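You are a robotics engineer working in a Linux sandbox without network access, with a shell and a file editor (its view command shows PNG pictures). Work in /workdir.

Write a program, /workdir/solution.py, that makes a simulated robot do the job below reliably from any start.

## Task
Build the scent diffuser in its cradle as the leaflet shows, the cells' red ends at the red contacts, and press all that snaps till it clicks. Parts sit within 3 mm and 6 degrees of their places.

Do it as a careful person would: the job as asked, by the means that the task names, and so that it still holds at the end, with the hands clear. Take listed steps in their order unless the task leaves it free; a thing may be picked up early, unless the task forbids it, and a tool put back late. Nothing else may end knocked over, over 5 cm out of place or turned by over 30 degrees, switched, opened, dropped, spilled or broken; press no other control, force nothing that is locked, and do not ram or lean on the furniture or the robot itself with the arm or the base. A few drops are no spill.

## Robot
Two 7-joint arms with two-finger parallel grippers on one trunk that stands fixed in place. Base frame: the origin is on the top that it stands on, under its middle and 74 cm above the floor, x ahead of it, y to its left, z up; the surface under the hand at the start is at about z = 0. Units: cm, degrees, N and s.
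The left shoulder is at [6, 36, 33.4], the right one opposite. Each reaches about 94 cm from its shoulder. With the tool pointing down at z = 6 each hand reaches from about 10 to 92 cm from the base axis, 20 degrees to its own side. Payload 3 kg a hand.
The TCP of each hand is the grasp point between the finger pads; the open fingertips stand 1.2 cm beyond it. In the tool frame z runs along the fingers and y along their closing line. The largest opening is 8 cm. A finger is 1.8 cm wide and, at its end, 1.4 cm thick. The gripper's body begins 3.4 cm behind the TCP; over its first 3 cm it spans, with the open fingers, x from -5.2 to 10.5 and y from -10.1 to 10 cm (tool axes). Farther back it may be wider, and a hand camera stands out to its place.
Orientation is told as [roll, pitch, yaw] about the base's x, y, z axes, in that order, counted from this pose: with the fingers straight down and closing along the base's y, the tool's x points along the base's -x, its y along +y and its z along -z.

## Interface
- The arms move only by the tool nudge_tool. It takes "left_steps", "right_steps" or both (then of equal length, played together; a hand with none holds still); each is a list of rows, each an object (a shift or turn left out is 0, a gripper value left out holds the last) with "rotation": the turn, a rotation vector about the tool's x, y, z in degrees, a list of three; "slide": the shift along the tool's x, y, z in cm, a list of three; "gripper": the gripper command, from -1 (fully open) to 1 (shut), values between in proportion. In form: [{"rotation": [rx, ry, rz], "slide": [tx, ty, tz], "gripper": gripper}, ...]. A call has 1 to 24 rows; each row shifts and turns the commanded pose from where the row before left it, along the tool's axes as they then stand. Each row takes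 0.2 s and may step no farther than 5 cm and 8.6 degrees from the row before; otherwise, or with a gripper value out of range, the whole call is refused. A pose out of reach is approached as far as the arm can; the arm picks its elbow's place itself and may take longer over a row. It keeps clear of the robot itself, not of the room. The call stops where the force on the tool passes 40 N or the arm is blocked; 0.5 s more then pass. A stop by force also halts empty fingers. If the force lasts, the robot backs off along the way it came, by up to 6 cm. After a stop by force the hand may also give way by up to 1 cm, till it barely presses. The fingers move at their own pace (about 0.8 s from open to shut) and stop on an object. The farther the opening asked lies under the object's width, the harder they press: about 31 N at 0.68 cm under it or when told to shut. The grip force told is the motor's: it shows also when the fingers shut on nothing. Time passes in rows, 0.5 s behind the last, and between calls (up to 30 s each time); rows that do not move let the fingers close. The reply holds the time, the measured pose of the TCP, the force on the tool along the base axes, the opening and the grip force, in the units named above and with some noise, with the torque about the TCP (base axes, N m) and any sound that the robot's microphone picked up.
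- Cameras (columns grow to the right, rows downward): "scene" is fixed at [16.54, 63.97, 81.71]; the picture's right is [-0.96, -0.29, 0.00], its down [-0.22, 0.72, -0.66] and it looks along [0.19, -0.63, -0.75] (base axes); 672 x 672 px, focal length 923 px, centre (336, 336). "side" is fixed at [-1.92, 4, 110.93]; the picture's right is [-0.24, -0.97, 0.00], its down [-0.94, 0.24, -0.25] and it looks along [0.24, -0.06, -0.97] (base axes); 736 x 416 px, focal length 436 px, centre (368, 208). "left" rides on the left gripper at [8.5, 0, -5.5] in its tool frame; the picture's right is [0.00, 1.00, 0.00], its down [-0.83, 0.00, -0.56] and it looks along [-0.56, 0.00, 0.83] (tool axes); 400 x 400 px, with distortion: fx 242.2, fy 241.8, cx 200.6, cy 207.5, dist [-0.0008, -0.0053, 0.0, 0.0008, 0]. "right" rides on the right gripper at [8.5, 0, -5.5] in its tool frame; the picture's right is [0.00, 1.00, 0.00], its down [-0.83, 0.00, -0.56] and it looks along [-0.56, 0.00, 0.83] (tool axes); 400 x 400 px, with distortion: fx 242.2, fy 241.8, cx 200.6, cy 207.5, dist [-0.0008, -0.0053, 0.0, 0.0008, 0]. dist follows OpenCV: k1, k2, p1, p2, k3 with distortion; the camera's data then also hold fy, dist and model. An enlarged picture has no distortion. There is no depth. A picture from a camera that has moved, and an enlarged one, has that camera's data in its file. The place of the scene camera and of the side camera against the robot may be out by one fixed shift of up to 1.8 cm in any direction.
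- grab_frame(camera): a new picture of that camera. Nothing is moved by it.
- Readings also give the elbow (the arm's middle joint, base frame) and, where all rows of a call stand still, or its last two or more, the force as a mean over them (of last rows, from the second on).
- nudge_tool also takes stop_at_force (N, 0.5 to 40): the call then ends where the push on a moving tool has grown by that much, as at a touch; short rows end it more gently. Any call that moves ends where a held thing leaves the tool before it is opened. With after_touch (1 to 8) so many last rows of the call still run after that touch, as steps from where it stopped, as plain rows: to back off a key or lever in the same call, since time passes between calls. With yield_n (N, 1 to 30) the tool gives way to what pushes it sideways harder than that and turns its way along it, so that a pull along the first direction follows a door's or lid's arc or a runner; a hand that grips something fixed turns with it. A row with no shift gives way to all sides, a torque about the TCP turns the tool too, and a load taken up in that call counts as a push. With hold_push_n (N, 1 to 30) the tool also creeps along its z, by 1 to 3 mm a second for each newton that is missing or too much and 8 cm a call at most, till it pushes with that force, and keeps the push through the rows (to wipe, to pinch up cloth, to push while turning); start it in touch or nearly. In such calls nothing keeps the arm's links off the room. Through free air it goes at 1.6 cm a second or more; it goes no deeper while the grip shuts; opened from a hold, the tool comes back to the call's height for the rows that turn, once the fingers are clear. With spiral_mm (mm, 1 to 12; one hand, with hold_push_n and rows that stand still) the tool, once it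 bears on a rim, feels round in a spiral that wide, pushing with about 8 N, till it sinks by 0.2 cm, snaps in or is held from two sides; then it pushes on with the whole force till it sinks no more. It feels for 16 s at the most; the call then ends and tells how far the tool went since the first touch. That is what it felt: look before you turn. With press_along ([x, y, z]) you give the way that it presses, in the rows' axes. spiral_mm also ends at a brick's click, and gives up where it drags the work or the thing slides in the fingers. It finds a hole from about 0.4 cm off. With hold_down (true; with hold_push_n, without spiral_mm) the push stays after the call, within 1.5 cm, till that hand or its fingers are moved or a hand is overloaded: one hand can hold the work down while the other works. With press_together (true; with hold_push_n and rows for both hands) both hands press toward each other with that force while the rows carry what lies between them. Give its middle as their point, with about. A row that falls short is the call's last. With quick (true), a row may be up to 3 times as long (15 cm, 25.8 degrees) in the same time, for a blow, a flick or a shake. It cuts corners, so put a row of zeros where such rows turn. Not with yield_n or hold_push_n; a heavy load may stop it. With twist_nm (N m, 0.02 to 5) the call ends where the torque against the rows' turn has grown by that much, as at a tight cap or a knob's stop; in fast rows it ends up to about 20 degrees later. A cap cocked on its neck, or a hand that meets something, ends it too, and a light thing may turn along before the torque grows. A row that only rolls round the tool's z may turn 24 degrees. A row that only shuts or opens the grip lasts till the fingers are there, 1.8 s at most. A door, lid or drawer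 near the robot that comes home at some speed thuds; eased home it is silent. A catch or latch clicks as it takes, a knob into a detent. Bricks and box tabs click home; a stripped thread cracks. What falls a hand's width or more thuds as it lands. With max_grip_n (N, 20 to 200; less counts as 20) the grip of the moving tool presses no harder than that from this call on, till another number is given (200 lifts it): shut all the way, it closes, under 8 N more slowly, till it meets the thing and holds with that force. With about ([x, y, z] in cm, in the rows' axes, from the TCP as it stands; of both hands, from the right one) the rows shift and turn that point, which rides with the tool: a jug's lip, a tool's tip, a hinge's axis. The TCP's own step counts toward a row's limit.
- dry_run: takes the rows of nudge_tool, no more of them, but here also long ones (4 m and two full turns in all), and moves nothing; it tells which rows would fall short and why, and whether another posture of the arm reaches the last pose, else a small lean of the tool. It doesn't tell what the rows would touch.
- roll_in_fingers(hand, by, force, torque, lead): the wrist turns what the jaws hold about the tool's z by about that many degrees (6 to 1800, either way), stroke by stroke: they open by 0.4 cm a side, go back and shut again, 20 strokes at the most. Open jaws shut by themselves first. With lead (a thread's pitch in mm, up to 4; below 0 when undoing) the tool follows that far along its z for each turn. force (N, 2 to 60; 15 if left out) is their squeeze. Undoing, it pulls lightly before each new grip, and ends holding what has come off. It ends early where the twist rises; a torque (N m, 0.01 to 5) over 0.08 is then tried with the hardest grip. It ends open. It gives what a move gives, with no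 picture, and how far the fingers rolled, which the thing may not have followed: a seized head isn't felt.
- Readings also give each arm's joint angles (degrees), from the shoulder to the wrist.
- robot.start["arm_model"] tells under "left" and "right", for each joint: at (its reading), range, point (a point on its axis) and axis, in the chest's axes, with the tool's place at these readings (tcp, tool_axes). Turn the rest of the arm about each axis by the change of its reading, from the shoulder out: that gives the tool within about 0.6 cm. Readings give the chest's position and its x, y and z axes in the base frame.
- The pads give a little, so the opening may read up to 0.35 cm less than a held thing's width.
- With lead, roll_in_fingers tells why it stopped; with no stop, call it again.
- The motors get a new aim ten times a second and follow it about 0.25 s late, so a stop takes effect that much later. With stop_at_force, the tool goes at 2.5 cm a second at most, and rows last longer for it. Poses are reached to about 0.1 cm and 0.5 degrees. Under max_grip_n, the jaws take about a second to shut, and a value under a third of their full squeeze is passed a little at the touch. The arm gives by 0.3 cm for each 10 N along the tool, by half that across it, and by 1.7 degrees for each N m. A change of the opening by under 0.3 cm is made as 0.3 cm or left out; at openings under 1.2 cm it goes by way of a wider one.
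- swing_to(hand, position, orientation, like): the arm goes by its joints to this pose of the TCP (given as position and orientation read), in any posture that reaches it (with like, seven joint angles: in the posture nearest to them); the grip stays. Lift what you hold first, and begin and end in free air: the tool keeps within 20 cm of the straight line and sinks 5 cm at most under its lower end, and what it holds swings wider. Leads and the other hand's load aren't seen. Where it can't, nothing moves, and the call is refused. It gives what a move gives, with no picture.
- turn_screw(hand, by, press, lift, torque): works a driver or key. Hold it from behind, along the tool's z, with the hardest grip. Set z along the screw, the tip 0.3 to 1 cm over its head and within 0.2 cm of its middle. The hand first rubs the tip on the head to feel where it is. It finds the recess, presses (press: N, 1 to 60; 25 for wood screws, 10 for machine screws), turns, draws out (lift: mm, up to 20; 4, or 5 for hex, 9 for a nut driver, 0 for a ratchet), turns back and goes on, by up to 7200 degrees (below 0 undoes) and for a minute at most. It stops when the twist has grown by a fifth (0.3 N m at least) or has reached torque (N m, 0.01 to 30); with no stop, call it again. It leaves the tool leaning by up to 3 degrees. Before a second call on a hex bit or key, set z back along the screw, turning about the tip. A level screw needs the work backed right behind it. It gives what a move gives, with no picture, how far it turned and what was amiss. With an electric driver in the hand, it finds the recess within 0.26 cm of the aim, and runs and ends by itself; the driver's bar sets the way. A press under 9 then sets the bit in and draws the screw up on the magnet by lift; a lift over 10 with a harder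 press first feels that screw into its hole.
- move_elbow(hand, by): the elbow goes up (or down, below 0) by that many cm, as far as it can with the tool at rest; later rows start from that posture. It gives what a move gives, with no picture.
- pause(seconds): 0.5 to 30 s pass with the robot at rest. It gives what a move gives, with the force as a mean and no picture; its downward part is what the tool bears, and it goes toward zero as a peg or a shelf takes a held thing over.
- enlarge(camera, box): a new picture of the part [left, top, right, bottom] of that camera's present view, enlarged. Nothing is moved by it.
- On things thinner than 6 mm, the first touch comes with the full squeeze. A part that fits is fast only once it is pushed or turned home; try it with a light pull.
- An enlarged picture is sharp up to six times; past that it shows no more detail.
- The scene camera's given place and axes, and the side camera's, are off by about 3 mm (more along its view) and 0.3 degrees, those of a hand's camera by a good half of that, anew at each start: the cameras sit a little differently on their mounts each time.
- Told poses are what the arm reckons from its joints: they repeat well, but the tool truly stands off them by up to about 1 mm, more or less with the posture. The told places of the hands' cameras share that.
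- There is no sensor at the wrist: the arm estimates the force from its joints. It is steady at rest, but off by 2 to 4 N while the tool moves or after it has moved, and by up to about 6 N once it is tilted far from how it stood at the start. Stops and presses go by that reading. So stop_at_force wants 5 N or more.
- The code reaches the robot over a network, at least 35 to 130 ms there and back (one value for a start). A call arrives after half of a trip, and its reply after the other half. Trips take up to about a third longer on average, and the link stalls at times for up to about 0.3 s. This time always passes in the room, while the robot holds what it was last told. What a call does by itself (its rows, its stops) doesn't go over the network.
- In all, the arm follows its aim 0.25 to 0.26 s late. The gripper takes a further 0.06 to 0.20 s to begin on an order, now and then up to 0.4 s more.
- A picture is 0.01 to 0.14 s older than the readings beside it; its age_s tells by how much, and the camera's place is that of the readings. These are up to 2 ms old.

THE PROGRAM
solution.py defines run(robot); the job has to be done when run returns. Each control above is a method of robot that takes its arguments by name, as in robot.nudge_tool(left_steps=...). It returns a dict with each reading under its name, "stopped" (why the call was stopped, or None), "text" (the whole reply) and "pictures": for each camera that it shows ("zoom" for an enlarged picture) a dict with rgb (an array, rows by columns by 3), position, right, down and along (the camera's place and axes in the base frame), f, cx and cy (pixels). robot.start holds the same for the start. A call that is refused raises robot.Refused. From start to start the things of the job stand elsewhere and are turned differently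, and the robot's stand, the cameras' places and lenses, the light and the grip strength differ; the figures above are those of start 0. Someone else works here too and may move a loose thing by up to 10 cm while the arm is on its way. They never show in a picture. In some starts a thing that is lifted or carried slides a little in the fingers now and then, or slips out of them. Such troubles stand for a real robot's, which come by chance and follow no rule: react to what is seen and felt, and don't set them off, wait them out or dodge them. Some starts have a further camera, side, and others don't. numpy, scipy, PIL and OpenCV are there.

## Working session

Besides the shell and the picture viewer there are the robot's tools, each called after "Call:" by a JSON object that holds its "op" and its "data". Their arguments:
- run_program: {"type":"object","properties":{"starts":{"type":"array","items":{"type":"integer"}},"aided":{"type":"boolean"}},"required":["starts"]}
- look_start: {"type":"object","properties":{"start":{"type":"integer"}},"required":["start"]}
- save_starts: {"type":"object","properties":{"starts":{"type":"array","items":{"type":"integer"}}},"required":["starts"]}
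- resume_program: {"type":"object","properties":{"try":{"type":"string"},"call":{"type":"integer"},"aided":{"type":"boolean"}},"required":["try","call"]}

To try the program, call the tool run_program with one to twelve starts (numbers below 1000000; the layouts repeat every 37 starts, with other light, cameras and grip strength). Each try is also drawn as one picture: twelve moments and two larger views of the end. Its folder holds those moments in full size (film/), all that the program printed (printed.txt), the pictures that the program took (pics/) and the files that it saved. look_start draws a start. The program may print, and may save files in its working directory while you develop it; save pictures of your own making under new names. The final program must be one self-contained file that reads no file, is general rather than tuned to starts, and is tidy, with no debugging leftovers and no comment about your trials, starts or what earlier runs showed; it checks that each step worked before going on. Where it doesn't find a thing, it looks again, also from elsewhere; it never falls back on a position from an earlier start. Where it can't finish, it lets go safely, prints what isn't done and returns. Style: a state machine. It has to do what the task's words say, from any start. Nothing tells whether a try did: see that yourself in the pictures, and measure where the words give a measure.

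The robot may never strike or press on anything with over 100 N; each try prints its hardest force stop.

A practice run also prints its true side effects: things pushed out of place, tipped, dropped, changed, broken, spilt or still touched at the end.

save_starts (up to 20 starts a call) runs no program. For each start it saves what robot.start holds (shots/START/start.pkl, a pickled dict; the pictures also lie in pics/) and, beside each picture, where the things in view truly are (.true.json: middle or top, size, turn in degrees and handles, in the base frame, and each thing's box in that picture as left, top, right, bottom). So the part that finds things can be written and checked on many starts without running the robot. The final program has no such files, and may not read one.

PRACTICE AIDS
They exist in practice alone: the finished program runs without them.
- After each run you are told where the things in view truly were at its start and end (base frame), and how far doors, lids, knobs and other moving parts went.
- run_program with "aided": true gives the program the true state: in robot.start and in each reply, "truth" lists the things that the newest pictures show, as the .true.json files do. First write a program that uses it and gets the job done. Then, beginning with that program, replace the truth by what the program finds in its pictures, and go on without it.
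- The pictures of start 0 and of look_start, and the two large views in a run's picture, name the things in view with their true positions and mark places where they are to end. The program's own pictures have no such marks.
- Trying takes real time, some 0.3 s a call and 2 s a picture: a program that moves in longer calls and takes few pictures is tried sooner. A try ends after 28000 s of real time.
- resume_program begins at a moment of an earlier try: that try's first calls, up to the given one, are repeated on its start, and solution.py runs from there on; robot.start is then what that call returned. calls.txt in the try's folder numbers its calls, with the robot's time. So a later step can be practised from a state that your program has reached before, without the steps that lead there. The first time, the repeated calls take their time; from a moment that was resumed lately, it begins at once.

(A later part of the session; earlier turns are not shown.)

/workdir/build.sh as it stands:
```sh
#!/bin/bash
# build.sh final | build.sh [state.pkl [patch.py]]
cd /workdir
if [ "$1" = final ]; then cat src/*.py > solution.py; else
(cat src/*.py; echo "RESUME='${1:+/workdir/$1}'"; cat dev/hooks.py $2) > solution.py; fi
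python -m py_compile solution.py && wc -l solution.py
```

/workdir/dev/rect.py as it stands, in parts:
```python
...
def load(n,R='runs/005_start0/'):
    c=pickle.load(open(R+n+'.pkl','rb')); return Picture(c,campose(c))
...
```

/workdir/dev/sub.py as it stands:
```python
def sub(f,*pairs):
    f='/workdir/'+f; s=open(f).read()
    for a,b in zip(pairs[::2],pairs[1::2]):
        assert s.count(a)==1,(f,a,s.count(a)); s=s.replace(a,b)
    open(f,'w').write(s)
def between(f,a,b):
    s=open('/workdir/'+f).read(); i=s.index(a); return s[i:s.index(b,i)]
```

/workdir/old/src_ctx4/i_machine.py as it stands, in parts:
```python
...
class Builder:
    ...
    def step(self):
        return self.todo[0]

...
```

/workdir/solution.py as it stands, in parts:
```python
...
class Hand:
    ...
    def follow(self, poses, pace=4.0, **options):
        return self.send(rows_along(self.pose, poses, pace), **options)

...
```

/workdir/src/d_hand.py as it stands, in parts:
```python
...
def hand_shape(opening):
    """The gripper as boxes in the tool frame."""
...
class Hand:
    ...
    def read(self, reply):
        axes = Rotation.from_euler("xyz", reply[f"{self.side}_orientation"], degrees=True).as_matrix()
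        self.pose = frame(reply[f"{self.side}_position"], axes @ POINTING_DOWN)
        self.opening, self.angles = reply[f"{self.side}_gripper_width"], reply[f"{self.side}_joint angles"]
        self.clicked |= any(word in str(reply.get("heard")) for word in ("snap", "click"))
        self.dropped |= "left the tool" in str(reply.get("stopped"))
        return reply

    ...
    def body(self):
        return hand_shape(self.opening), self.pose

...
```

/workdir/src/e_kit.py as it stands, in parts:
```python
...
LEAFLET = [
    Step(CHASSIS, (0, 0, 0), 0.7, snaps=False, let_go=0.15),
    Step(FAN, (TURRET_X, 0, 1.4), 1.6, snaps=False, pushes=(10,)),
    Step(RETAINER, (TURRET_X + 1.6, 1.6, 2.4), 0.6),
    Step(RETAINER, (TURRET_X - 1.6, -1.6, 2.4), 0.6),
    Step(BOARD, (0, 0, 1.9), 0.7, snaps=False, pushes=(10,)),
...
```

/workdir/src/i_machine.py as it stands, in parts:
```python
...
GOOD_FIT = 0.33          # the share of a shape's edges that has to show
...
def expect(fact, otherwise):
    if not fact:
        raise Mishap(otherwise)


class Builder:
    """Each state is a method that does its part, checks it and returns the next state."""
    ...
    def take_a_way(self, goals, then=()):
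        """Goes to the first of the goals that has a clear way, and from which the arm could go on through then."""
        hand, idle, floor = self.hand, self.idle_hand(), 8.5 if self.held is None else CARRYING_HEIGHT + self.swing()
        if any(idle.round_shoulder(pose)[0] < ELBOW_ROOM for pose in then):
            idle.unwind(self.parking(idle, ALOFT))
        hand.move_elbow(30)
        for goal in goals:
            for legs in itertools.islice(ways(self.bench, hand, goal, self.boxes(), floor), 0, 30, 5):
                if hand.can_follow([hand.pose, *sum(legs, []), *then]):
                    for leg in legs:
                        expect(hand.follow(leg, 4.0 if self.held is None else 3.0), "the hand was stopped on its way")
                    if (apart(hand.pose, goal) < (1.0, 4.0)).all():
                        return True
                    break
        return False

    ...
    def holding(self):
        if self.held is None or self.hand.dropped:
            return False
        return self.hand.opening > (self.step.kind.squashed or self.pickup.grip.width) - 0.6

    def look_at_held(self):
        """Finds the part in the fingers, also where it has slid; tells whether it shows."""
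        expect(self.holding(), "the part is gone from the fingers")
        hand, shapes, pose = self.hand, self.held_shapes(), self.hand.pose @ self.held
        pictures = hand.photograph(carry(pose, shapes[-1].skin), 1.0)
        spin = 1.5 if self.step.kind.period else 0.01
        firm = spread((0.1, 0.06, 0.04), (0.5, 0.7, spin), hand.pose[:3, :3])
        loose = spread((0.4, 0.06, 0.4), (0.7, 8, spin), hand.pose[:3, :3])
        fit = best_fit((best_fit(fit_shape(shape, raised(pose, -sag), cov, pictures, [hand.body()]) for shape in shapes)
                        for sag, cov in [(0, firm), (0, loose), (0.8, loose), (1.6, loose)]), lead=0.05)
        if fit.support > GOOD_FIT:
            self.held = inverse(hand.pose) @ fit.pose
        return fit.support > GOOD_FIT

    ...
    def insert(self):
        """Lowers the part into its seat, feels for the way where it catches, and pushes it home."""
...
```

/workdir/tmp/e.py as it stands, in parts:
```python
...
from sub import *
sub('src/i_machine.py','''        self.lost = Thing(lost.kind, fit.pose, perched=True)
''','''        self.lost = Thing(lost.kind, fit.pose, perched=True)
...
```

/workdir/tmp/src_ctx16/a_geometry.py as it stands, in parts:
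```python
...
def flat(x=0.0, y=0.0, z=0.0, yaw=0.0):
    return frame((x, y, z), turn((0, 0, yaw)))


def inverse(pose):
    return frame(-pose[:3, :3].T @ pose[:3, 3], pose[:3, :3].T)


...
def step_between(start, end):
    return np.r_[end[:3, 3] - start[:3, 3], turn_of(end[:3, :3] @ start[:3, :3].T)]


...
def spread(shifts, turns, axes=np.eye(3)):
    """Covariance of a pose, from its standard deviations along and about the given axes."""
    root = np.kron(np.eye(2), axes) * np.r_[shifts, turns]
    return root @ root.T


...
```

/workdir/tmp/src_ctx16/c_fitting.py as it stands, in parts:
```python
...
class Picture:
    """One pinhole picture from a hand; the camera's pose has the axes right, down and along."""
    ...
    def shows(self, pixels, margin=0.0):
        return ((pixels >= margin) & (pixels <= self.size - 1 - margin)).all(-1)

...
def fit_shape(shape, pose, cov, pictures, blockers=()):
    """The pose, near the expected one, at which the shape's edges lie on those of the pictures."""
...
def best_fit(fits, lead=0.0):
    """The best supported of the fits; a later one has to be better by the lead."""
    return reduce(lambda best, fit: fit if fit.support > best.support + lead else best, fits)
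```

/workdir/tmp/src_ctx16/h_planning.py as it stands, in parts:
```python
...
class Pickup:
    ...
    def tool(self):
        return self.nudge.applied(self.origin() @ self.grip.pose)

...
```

View /workdir/tmp/v.png

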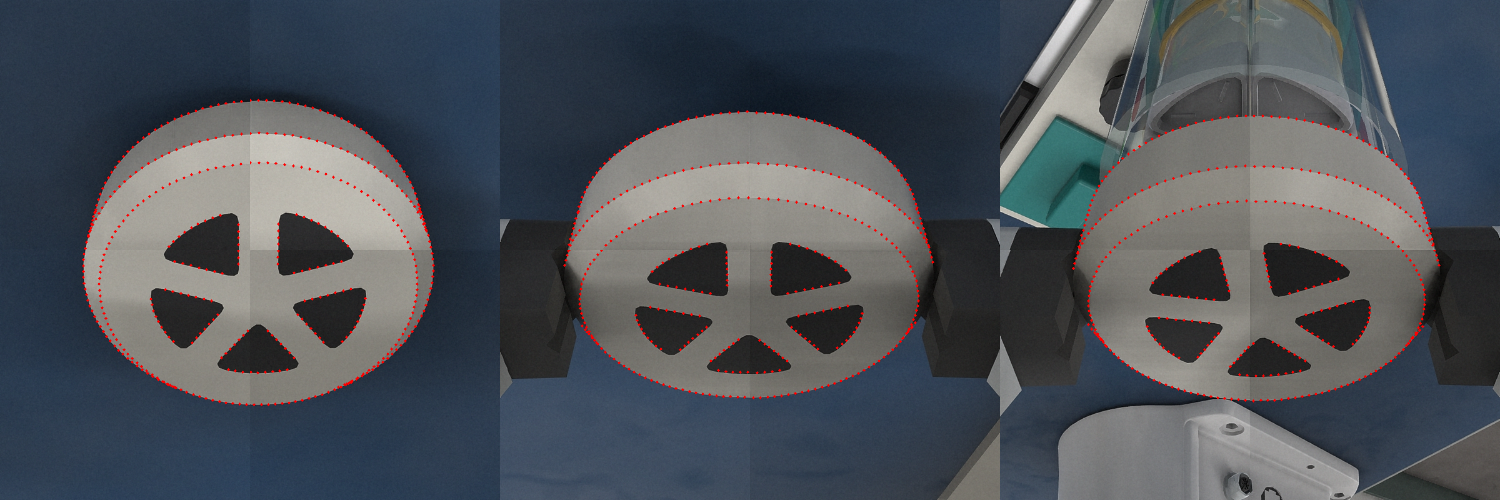

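```bash
cd /workdir && python - <<'EOF'
import sys; sys.path.insert(0,'dev')
from sub import sub
sub('src/i_machine.py','''        """Finds the part in the fingers, also where it has slid; tells whether it shows."""''',
'''        """Finds the part in the fingers, also where it has slid or spun; tells whether it shows."""''',
'''        if fit.support > GOOD_FIT:
            self.held =''','''        if self.step.kind.period == 72:
            spun = (fit_shape(shapes[0], fit.pose @ flat(yaw=by), spread([0.03] * 3, (0.3, 0.3, 5)), pictures,
                              [hand.body()]) for by in (12, -12))
            fit = best_fit([fit, *spun], lead=0.03)
        if fit.support > GOOD_FIT:
            self.held =''')
EOF
cat > dev/t_spin.py <<'EOF'
import sys,json,pickle,glob,time
from types import SimpleNamespace as NS
exec(''.join(open(f).read() for f in sorted(glob.glob('/workdir/src/*.py'))))
np.set_printoptions(precision=2,suppress=True,linewidth=200)
def unpack(d): return Picture(dict(d,rgb=cv2.imdecode(d["rgb"],1)),d["pose"],(hand_shape(d["opening"]),d["tool"]))
fs=[f for k in('cup','bundle','cap') for f in sorted(glob.glob(f'/workdir/runs/0[56]*/f*_{k}_align_held.pkl'))]; seen=set(); n=0
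for f in fs:
    pose,cov,Fp,Fs,P,bl,built=pickle.load(open(f,'rb')); kind=LEAFLET[len(built)-1].kind
    if kind.period!=72 or (f.split('/')[3],kind) in seen: continue
    seen.add((f.split('/')[3],kind)); n+=1
    if n%2!=int(sys.argv[1]): continue
    P=[unpack(p) for p in P]; tool=P[0].hand[1]; out=[]; t0=time.process_time()
    for by in (0,7,-11,20):
        b=Builder.__new__(Builder); b.step=NS(kind=kind); b.holding=lambda:True
        b.hand=NS(pose=tool,photograph=lambda *a:P,body=lambda:P[0].hand); b.held=inverse(tool)@Fp@flat(yaw=by)
        b.look_at_held(); d=step_between(Fp,tool@b.held); out.append(f'{d[5]:5.1f}/{np.linalg.norm(d[:3]):.2f}')
    print(f[14:28],kind.name[:6],round(Fs,2),*out,f'{(time.process_time()-t0)/4:.1f}s',flush=True)
EOF
(timeout 500 python dev/t_spin.py 0 > tmp/s0.txt & timeout 500 python dev/t_spin.py 1 > tmp/s1.txt; wait); cat tmp/s0.txt tmp/s1.txt | sort -k2,2
```

```text
052_start2000/ tube b 0.59   0.0/0.01   0.1/0.01  -0.0/0.01   0.0/0.01 1.1s
052_start2012/ tube b 0.52  -0.1/0.10   0.0/0.01  -0.0/0.00  -0.0/0.00 0.9s
052_start2018/ tube b 0.49   0.0/0.01   0.1/0.13   0.2/0.12   0.5/0.09 1.1s
052_start2030/ tube b 0.54   0.0/0.01   0.1/0.05   0.0/0.01   0.1/0.03 0.9s
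060_start3010/ tube b 0.6   0.0/0.01   0.0/0.01   0.1/0.02   0.0/0.01 1.0s
060_start3016/ tube b 0.55   0.0/0.01  -0.0/0.02  -0.0/0.02   0.0/0.03 1.0s
060_start3028/ tube b 0.54  -0.0/0.01   0.1/0.05   0.0/0.03   0.0/0.01 1.0s
061_start1020/ tube b 0.55  -0.0/0.01  -0.0/0.01  -0.1/0.03   0.0/0.01 1.0s
061_start3001/ tube b 0.53   0.0/0.01   0.0/0.08  -0.1/0.04   0.0/0.01 0.9s
061_start3005/ tube b 0.52   0.0/0.00   0.1/0.03   0.1/0.06   0.1/0.02 1.0s
061_start3034/ tube b 0.52   0.0/0.00   0.0/0.01  -0.2/0.05  -0.1/0.10 1.0s
052_start2000/ turret 0.74   0.0/0.00  -0.1/0.00   0.0/0.00  20.2/0.00 0.9s
052_start2012/ turret 0.72   0.0/0.00  -0.1/0.00   0.0/0.00  19.7/0.00 0.9s
052_start2018/ turret 0.48   0.2/0.00   3.0/0.00   2.8/0.01   2.8/0.01 1.0s
052_start2030/ turret 0.75  -0.0/0.00  -0.0/0.00  -0.0/0.00  20.5/0.00 1.0s
060_start3010/ turret 0.74  -0.0/0.00  -0.0/0.00   0.0/0.00  19.8/0.00 0.9s
060_start3016/ turret 0.69  -0.0/0.00   5.7/0.00  -0.0/0.00  20.3/0.00 0.9s
060_start3028/ turret 0.67   0.0/0.00  -0.7/0.00   0.0/0.00  20.6/0.00 0.9s
061_start1020/ turret 0.69   0.0/0.00  -0.1/0.00   0.0/0.00  20.3/0.00 1.0s
061_start3001/ turret 0.63  -0.6/0.00  -6.3/0.00  -6.6/0.00  19.5/0.00 1.0s
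061_start3005/ turret 0.71   0.0/0.00  -0.0/0.00   0.0/0.00  20.1/0.00 0.9s
061_start3034/ turret 0.71  -0.0/0.00  -0.0/0.00   0.0/0.00  20.3/0.00 0.9s
052_start2000/ vent c 0.78   0.0/0.00  -0.0/0.00   0.0/0.00  20.3/0.00 0.8s
052_start2012/ vent c 0.77  -0.0/0.00  -0.0/0.00   0.0/0.00  21.7/0.00 0.8s
052_start2018/ vent c 0.76  -0.1/0.00   7.2/0.00  -0.1/0.00  20.1/0.00 0.8s
052_start2030/ vent c 0.73  -0.0/0.00  -0.0/0.00  -0.0/0.00   0.0/0.00 0.9s
060_start3010/ vent c 0.78   0.0/0.00  -0.0/0.00   0.0/0.00  20.6/0.00 0.8s
060_start3016/ vent c 0.78  -0.0/0.00  -0.0/0.00   0.0/0.00  20.1/0.00 0.8s
060_start3028/ vent c 0.73   0.0/0.00  -0.0/0.00   0.0/0.00  20.9/0.00 0.9s
061_start1020/ vent c 0.78   0.0/0.00   0.0/0.00   0.0/0.00  21.0/0.00 1.0s
061_start3001/ vent c 0.8   0.0/0.00  -0.0/0.00   0.0/0.00  19.5/0.00 1.0s
061_start3005/ vent c 0.8  -0.0/0.00  -0.0/0.00  -0.0/0.00  20.2/0.00 0.9s
061_start3034/ vent c 0.78  -0.0/0.00  -0.0/0.00   0.0/0.00  20.1/0.00 0.7s
```

```bash
cd /workdir && python - <<'EOF'
import sys; sys.path.insert(0,'dev')
from sub import sub
sub('src/i_machine.py','''            spun = (fit_shape(shapes[0], fit.pose @ flat(yaw=by), spread([0.03] * 3, (0.3, 0.3, 5)), pictures,
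                              [hand.body()]) for by in (12, -12))
''','''            spun = (fit_shape(shapes[0], fit.pose @ flat(yaw=by), spread([0.05] * 3, (0.3, 0.3, 2)), pictures,
                              [hand.body()]) for by in range(-33, 36, 6))
''')
EOF
(timeout 500 python dev/t_spin.py 0 > tmp/s0.txt & timeout 500 python dev/t_spin.py 1 > tmp/s1.txt; wait); cat tmp/s0.txt tmp/s1.txt | sort -k2,2
```

```text
052_start2000/ tube b 0.59   0.0/0.01   0.1/0.01  -0.0/0.01  -0.0/0.01 2.5s
052_start2012/ tube b 0.52  -0.1/0.10  -0.0/0.01  -0.1/0.00  -0.0/0.00 2.3s
052_start2018/ tube b 0.49   0.0/0.01   0.1/0.12   0.1/0.07  -0.0/0.08 2.6s
052_start2030/ tube b 0.54   0.0/0.01   0.1/0.04  -0.0/0.01   0.0/0.02 2.0s
060_start3010/ tube b 0.6   0.0/0.01   0.0/0.01   0.0/0.01  -0.0/0.01 2.1s
060_start3016/ tube b 0.55   0.0/0.01  -0.0/0.02  -0.1/0.02  -0.0/0.02 2.2s
060_start3028/ tube b 0.54  -0.0/0.01   0.1/0.05   0.0/0.05   0.1/0.03 2.2s
061_start1020/ tube b 0.55  -0.0/0.01  -0.0/0.01  -0.2/0.03  -0.1/0.00 2.5s
061_start3001/ tube b 0.53   0.0/0.01   0.0/0.05  -0.1/0.03   0.0/0.01 2.1s
061_start3005/ tube b 0.52   0.0/0.00   0.1/0.02   0.0/0.13   0.0/0.01 2.3s
061_start3034/ tube b 0.52   0.0/0.00   0.0/0.01  -0.1/0.02  -0.1/0.05 2.3s
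052_start2000/ turret 0.74   0.0/0.00  -0.1/0.00  -0.1/0.00  -0.0/0.00 2.3s
052_start2012/ turret 0.72   0.0/0.00  -0.1/0.00  -0.0/0.00  -0.0/0.00 2.3s
052_start2018/ turret 0.48   2.8/0.01   3.0/0.00   2.8/0.01   2.8/0.01 2.1s
052_start2030/ turret 0.75  -0.0/0.00  -0.1/0.00  -0.1/0.00  -0.0/0.00 2.4s
060_start3010/ turret 0.74  -0.0/0.00  -0.1/0.00  -0.0/0.00  -0.0/0.00 2.0s
060_start3016/ turret 0.69  -0.0/0.00  -0.1/0.00  -0.1/0.00  -0.0/0.00 2.0s
060_start3028/ turret 0.67   0.0/0.00  -0.1/0.00  -0.1/0.00  -0.0/0.00 2.0s
061_start1020/ turret 0.69   0.0/0.00  -0.1/0.00  -0.1/0.00  -0.0/0.00 2.0s
061_start3001/ turret 0.63  -6.5/0.00  -6.3/0.00  -6.6/0.00  -6.4/0.00 2.5s
061_start3005/ turret 0.71   0.0/0.00  -0.1/0.00  -0.1/0.00  -0.0/0.00 2.1s
061_start3034/ turret 0.71  -0.0/0.00  -0.1/0.00  -0.1/0.00  -0.0/0.00 2.3s
052_start2000/ vent c 0.78   0.0/0.00  -0.0/0.00  -0.0/0.00   0.0/0.00 2.2s
052_start2012/ vent c 0.77  -0.0/0.00  -0.0/0.00  -0.0/0.00  -0.1/0.00 2.1s
052_start2018/ vent c 0.76  -0.1/0.00  -0.1/0.00  -0.1/0.00  -0.1/0.00 1.8s
052_start2030/ vent c 0.73  -0.0/0.00  -0.0/0.00  -0.0/0.00  -0.0/0.00 2.2s
060_start3010/ vent c 0.78   0.0/0.00  -0.0/0.00  -0.0/0.00  -0.0/0.00 2.0s
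060_start3016/ vent c 0.78  -0.0/0.00  -0.0/0.00  -0.0/0.00  -0.0/0.00 2.0s
060_start3028/ vent c 0.73   0.0/0.00  -0.0/0.00  -0.0/0.00   0.0/0.00 2.1s
061_start1020/ vent c 0.78   0.0/0.00  -0.0/0.00  -0.0/0.00  -0.0/0.00 2.1s
061_start3001/ vent c 0.8   0.0/0.00  -0.0/0.00  -0.0/0.00  -0.0/0.00 1.9s
061_start3005/ vent c 0.8  -0.0/0.00  -0.0/0.00  -0.0/0.00  -0.0/0.00 1.9s
061_start3034/ vent c 0.78  -0.0/0.00  -0.0/0.00  -0.0/0.00  -0.0/0.00 1.6s
```

```bash
cd /workdir && for r in 061_start3001 052_start2018; do awk '/== step 13 /,/== step 15 /' runs/$r/log.txt | cut -c1-190 | grep -v "plan\|carry cost\|_work\|approach_at" | head -24; echo; done; grep -h "TRUE \(turret\|vent\|tube\)" runs/0[4-6]*/log.txt | grep " 5\.[3-7]" | awk '{for(i=1;i<=NF;i++) if($i ~ /^y-?[0-9]+$/){y=substr($i,2)+720+36; printf "%s:%d ", $2, y%72-36}}' | tr ' ' '\n' | sort | uniq -c | tr '\n' ' '
```

```text
== step 13 turret cup call 1542 t 1818 real 2180
    117_cup_carry_held s0.74 n580 p4 d[ 0.06 -0.08  0.01 -0.   -0.05  0.04]
    118_cup_align_held s0.63 n575 p4 d[-0.03  0.03  0.05  0.14  0.27  1.54]
    120_cup_align_held s0.65 n580 p4 d[ 0.05  0.02 -0.02 -0.06  0.05  1.41]
     # 1605  row 10 (left hand): touch  F[-0.5  1.  -0.4] w5.36 off[-0.02 -0.01  0.17]
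     # 1606 push 8   F[-1.4  1.5  8.4] w5.36 off[ 0.01 -0.03  0.14]
     # 1607 push 15   F[-1.7  3.1 14. ] w5.36 off[ 0.02 -0.06  0.13]
     # 1608 push 21  {'heard': 'snap'} F[-3.5  7.  21.3] w5.36 off[-0.   -0.05 -0.01]
    TRUE turret cup [21.61  2.98  1.1 ] y172 t0 clicked
== step 14 tube bundle call 1612 t 1893 real 2281
     ~ moved #1627 grasp circuit board [42.5 19.3  1.4] y74.0 t0 -> [29.5 -5.9  4. ] y-91.0 t0
     ~ moved #1627 grasp filter pad [ 49.5 -23.    0.5] y169.0 t0 -> [ 29.6 -11.5   4.9] y-41.0 t0
     ~ moved #1627 grasp fan retainer [ 31.1 -13.1   3.6] y109.0 t0 -> [27.9 -9.9  3.6] y113.0 t0
     ~ moved #1627 grasp cell [45.1  4.2  0.7] y-123.0 t0 -> [30.6 -0.4  2.9] y-90.0 t20
     ~ moved #1627 grasp cell [30.6 -0.4  2.9] y-90.0 t20 -> [28.4 -0.4  2.9] y-91.0 t0
     ~ moved #1627 grasp cover [ 12.4 -13.7   1.7] y-81.0 t0 -> [29.5 -6.   3.2] y-90.0 t0
     ~ moved #1627 grasp battery hatch [57.1 25.8  0.8] y-176.0 t0 -> [29.6 -0.4  4.8] y90.0 t0
     ~ moved #1627 grasp speed knob [31.4 24.8  0.8] y-155.0 t0 -> [30.3 -5.9  5.3] y-67.0 t0
     ~ moved #1627 grasp green key cap [35.6  8.2  0.6] y-7.0 t0 -> [28.2 -4.8  5.1] y-14.0 t0
     ~ moved #1627 grasp red key cap [ 45.4 -41.    0.6] y167.0 t0 -> [28.2 -7.   5.1] y135.0 t0
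     ~ moved #1627 grasp turret cup [ 32.6 -27.6   1.7] y82.0 t0 -> [ 29.5 -11.5   6.1] y49.0 t0
     ~ moved #1628 grasp fan retainer [27.9 -9.9  3.6] y113.0 t0 -> [ 31.1 -13.1   3.6] y109.0 t0
     ~ moved #1628 grasp fan retainer [ 31.1 -13.1   3.6] y109.0 t0 -> [27.9 -9.9  3.6] y113.0 t0
     ~ moved #1628 grasp cell [28.4 -0.4  2.9] y-91.0 t0 -> [30.6 -0.4  2.9] y-90.0 t20

== step 13 turret cup call 1743 t 1946 real 2249
    117_cup_carry_held s0.70 n717 p4 d[-0.   -0.11  0.02  0.04  0.08 -0.11]
    118_cup_align_held s0.48 n724 p4 d[-0.06  0.09  0.11  0.3  -0.3  -1.22]
    120_cup_align_held s0.73 n727 p4 d[ 0.02  0.01 -0.03  1.43 -0.19 -2.4 ]
     # 1802  row 9 (right hand): touch  F[-1.1 -0.5  1.8] w5.41 off[0.02 0.04 0.25]
     # 1803 push 8   F[-2.2 -0.2  7.9] w5.41 off[0.04 0.02 0.23]
     # 1804 push 15   F[-3.2 -1.2 15.4] w5.41 off[0.06 0.03 0.22]
     # 1805 push 21  {'heard': 'snap'} F[-4.3 -0.6 23. ] w5.41 off[ 0.04 -0.01  0.09]
    TRUE turret cup [ 5.48 -0.03  5.5 ] y144 t0 clicked
== step 14 tube bundle call 1809 t 2016 real 2323
    123_bundle_carry_held s0.49 n654 p4 d[-0.06 -0.05  0.04 -1.02 -0.22  0.08]
    124_bundle_align_held s0.49 n661 p4 d[-0.06  0.01  0.02 -0.16 -0.41  0.14]
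    126_bundle_align_held s0.49 n661 p4 d[ 0.05  0.   -0.03 -0.01  0.5  -0.14]
     # 1865  row 19 (right hand): touch  F[ 1.2 -1.   0.3] w3.98 off[-0.04  0.07 -0.02]
     # 1866 push 10   F[-1.5 -0.6 10.2] w3.98 off[ 0.03  0.04 -0.04]
    128_bundle_check_seat s0.55 n678 p4 d[ 0.03  0.06  0.03 -0.19 -0.19  0.14]
    TRUE tube bundle [5.45 0.04 8.3 ] y-144 t180 
== step 15 clear sleeve call 1874 t 2065 real 2390

      1 tube:-1      13 tube:0       5 turret:-1       2 turret:-3       1 turret:-6      49 turret:0 
```

```bash
cd /workdir && python - <<'EOF'
import sys; sys.path.insert(0,'dev')
from sub import sub
sub('src/i_machine.py','''                        expect(hand.follow(leg, 4.0 if self.held is None else 3.0), "the hand was stopped on its way")
''','''                        went = hand.follow(leg, 4.0 if self.held is None else 3.0)
                        expect(went or self.held is None or self.holding(), "the part is gone from the fingers")
                        expect(went, "the hand was stopped on its way")
''')
EOF
./build.sh final && cp solution.py tmp/solution_final_077.py && awk 'length>120{print FNR}' solution.py; sed -n 1,32p solution.py; grep -n "open(\|pickle\|imwrite\|truth\|print(" solution.py
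```

```text
2424 solution.py
"""Builds the scent diffuser in its cradle, in the order of the leaflet.

The hand cameras survey the table, and each thing is found by its colour and by fitting its edges to the pictures.
A state machine (Builder) then takes each part through plan, approach, grasp, carry, align, insert, press and check.
A part that no grip can take straight to its seat is stood on the table and taken anew. A snap counts as home at its
click; any other part is looked at in its seat. A part that was moved, has slid or has dropped is looked for again,
and one that lies on its side is stood up.
"""

import itertools
from collections import Counter
from contextlib import suppress
from copy import copy
from dataclasses import dataclass, field
from functools import cache, cached_property, reduce

import cv2
import numpy as np
from scipy import ndimage
from scipy.spatial import ConvexHull
from scipy.spatial.transform import Rotation

# ----------------------------------------------------------------------------
# Poses: 4 x 4 matrices, lengths in cm, angles in degrees
# ----------------------------------------------------------------------------

UP = np.array([0.0, 0.0, 1.0])
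POINTING_DOWN = np.diag([-1.0, 1.0, -1.0])


def frame(place=(0, 0, 0), axes=np.eye(3)):
    pose = np.eye(4)
2411:            print("Pressed hard, but not heard to click: " + ", ".join(self.silent))
2413:        print(f"Not done: {left}" if left else "The diffuser is built.")
2423:            print(f"{builder.step.kind.name}, {state.__name__}: {mishap}")
```

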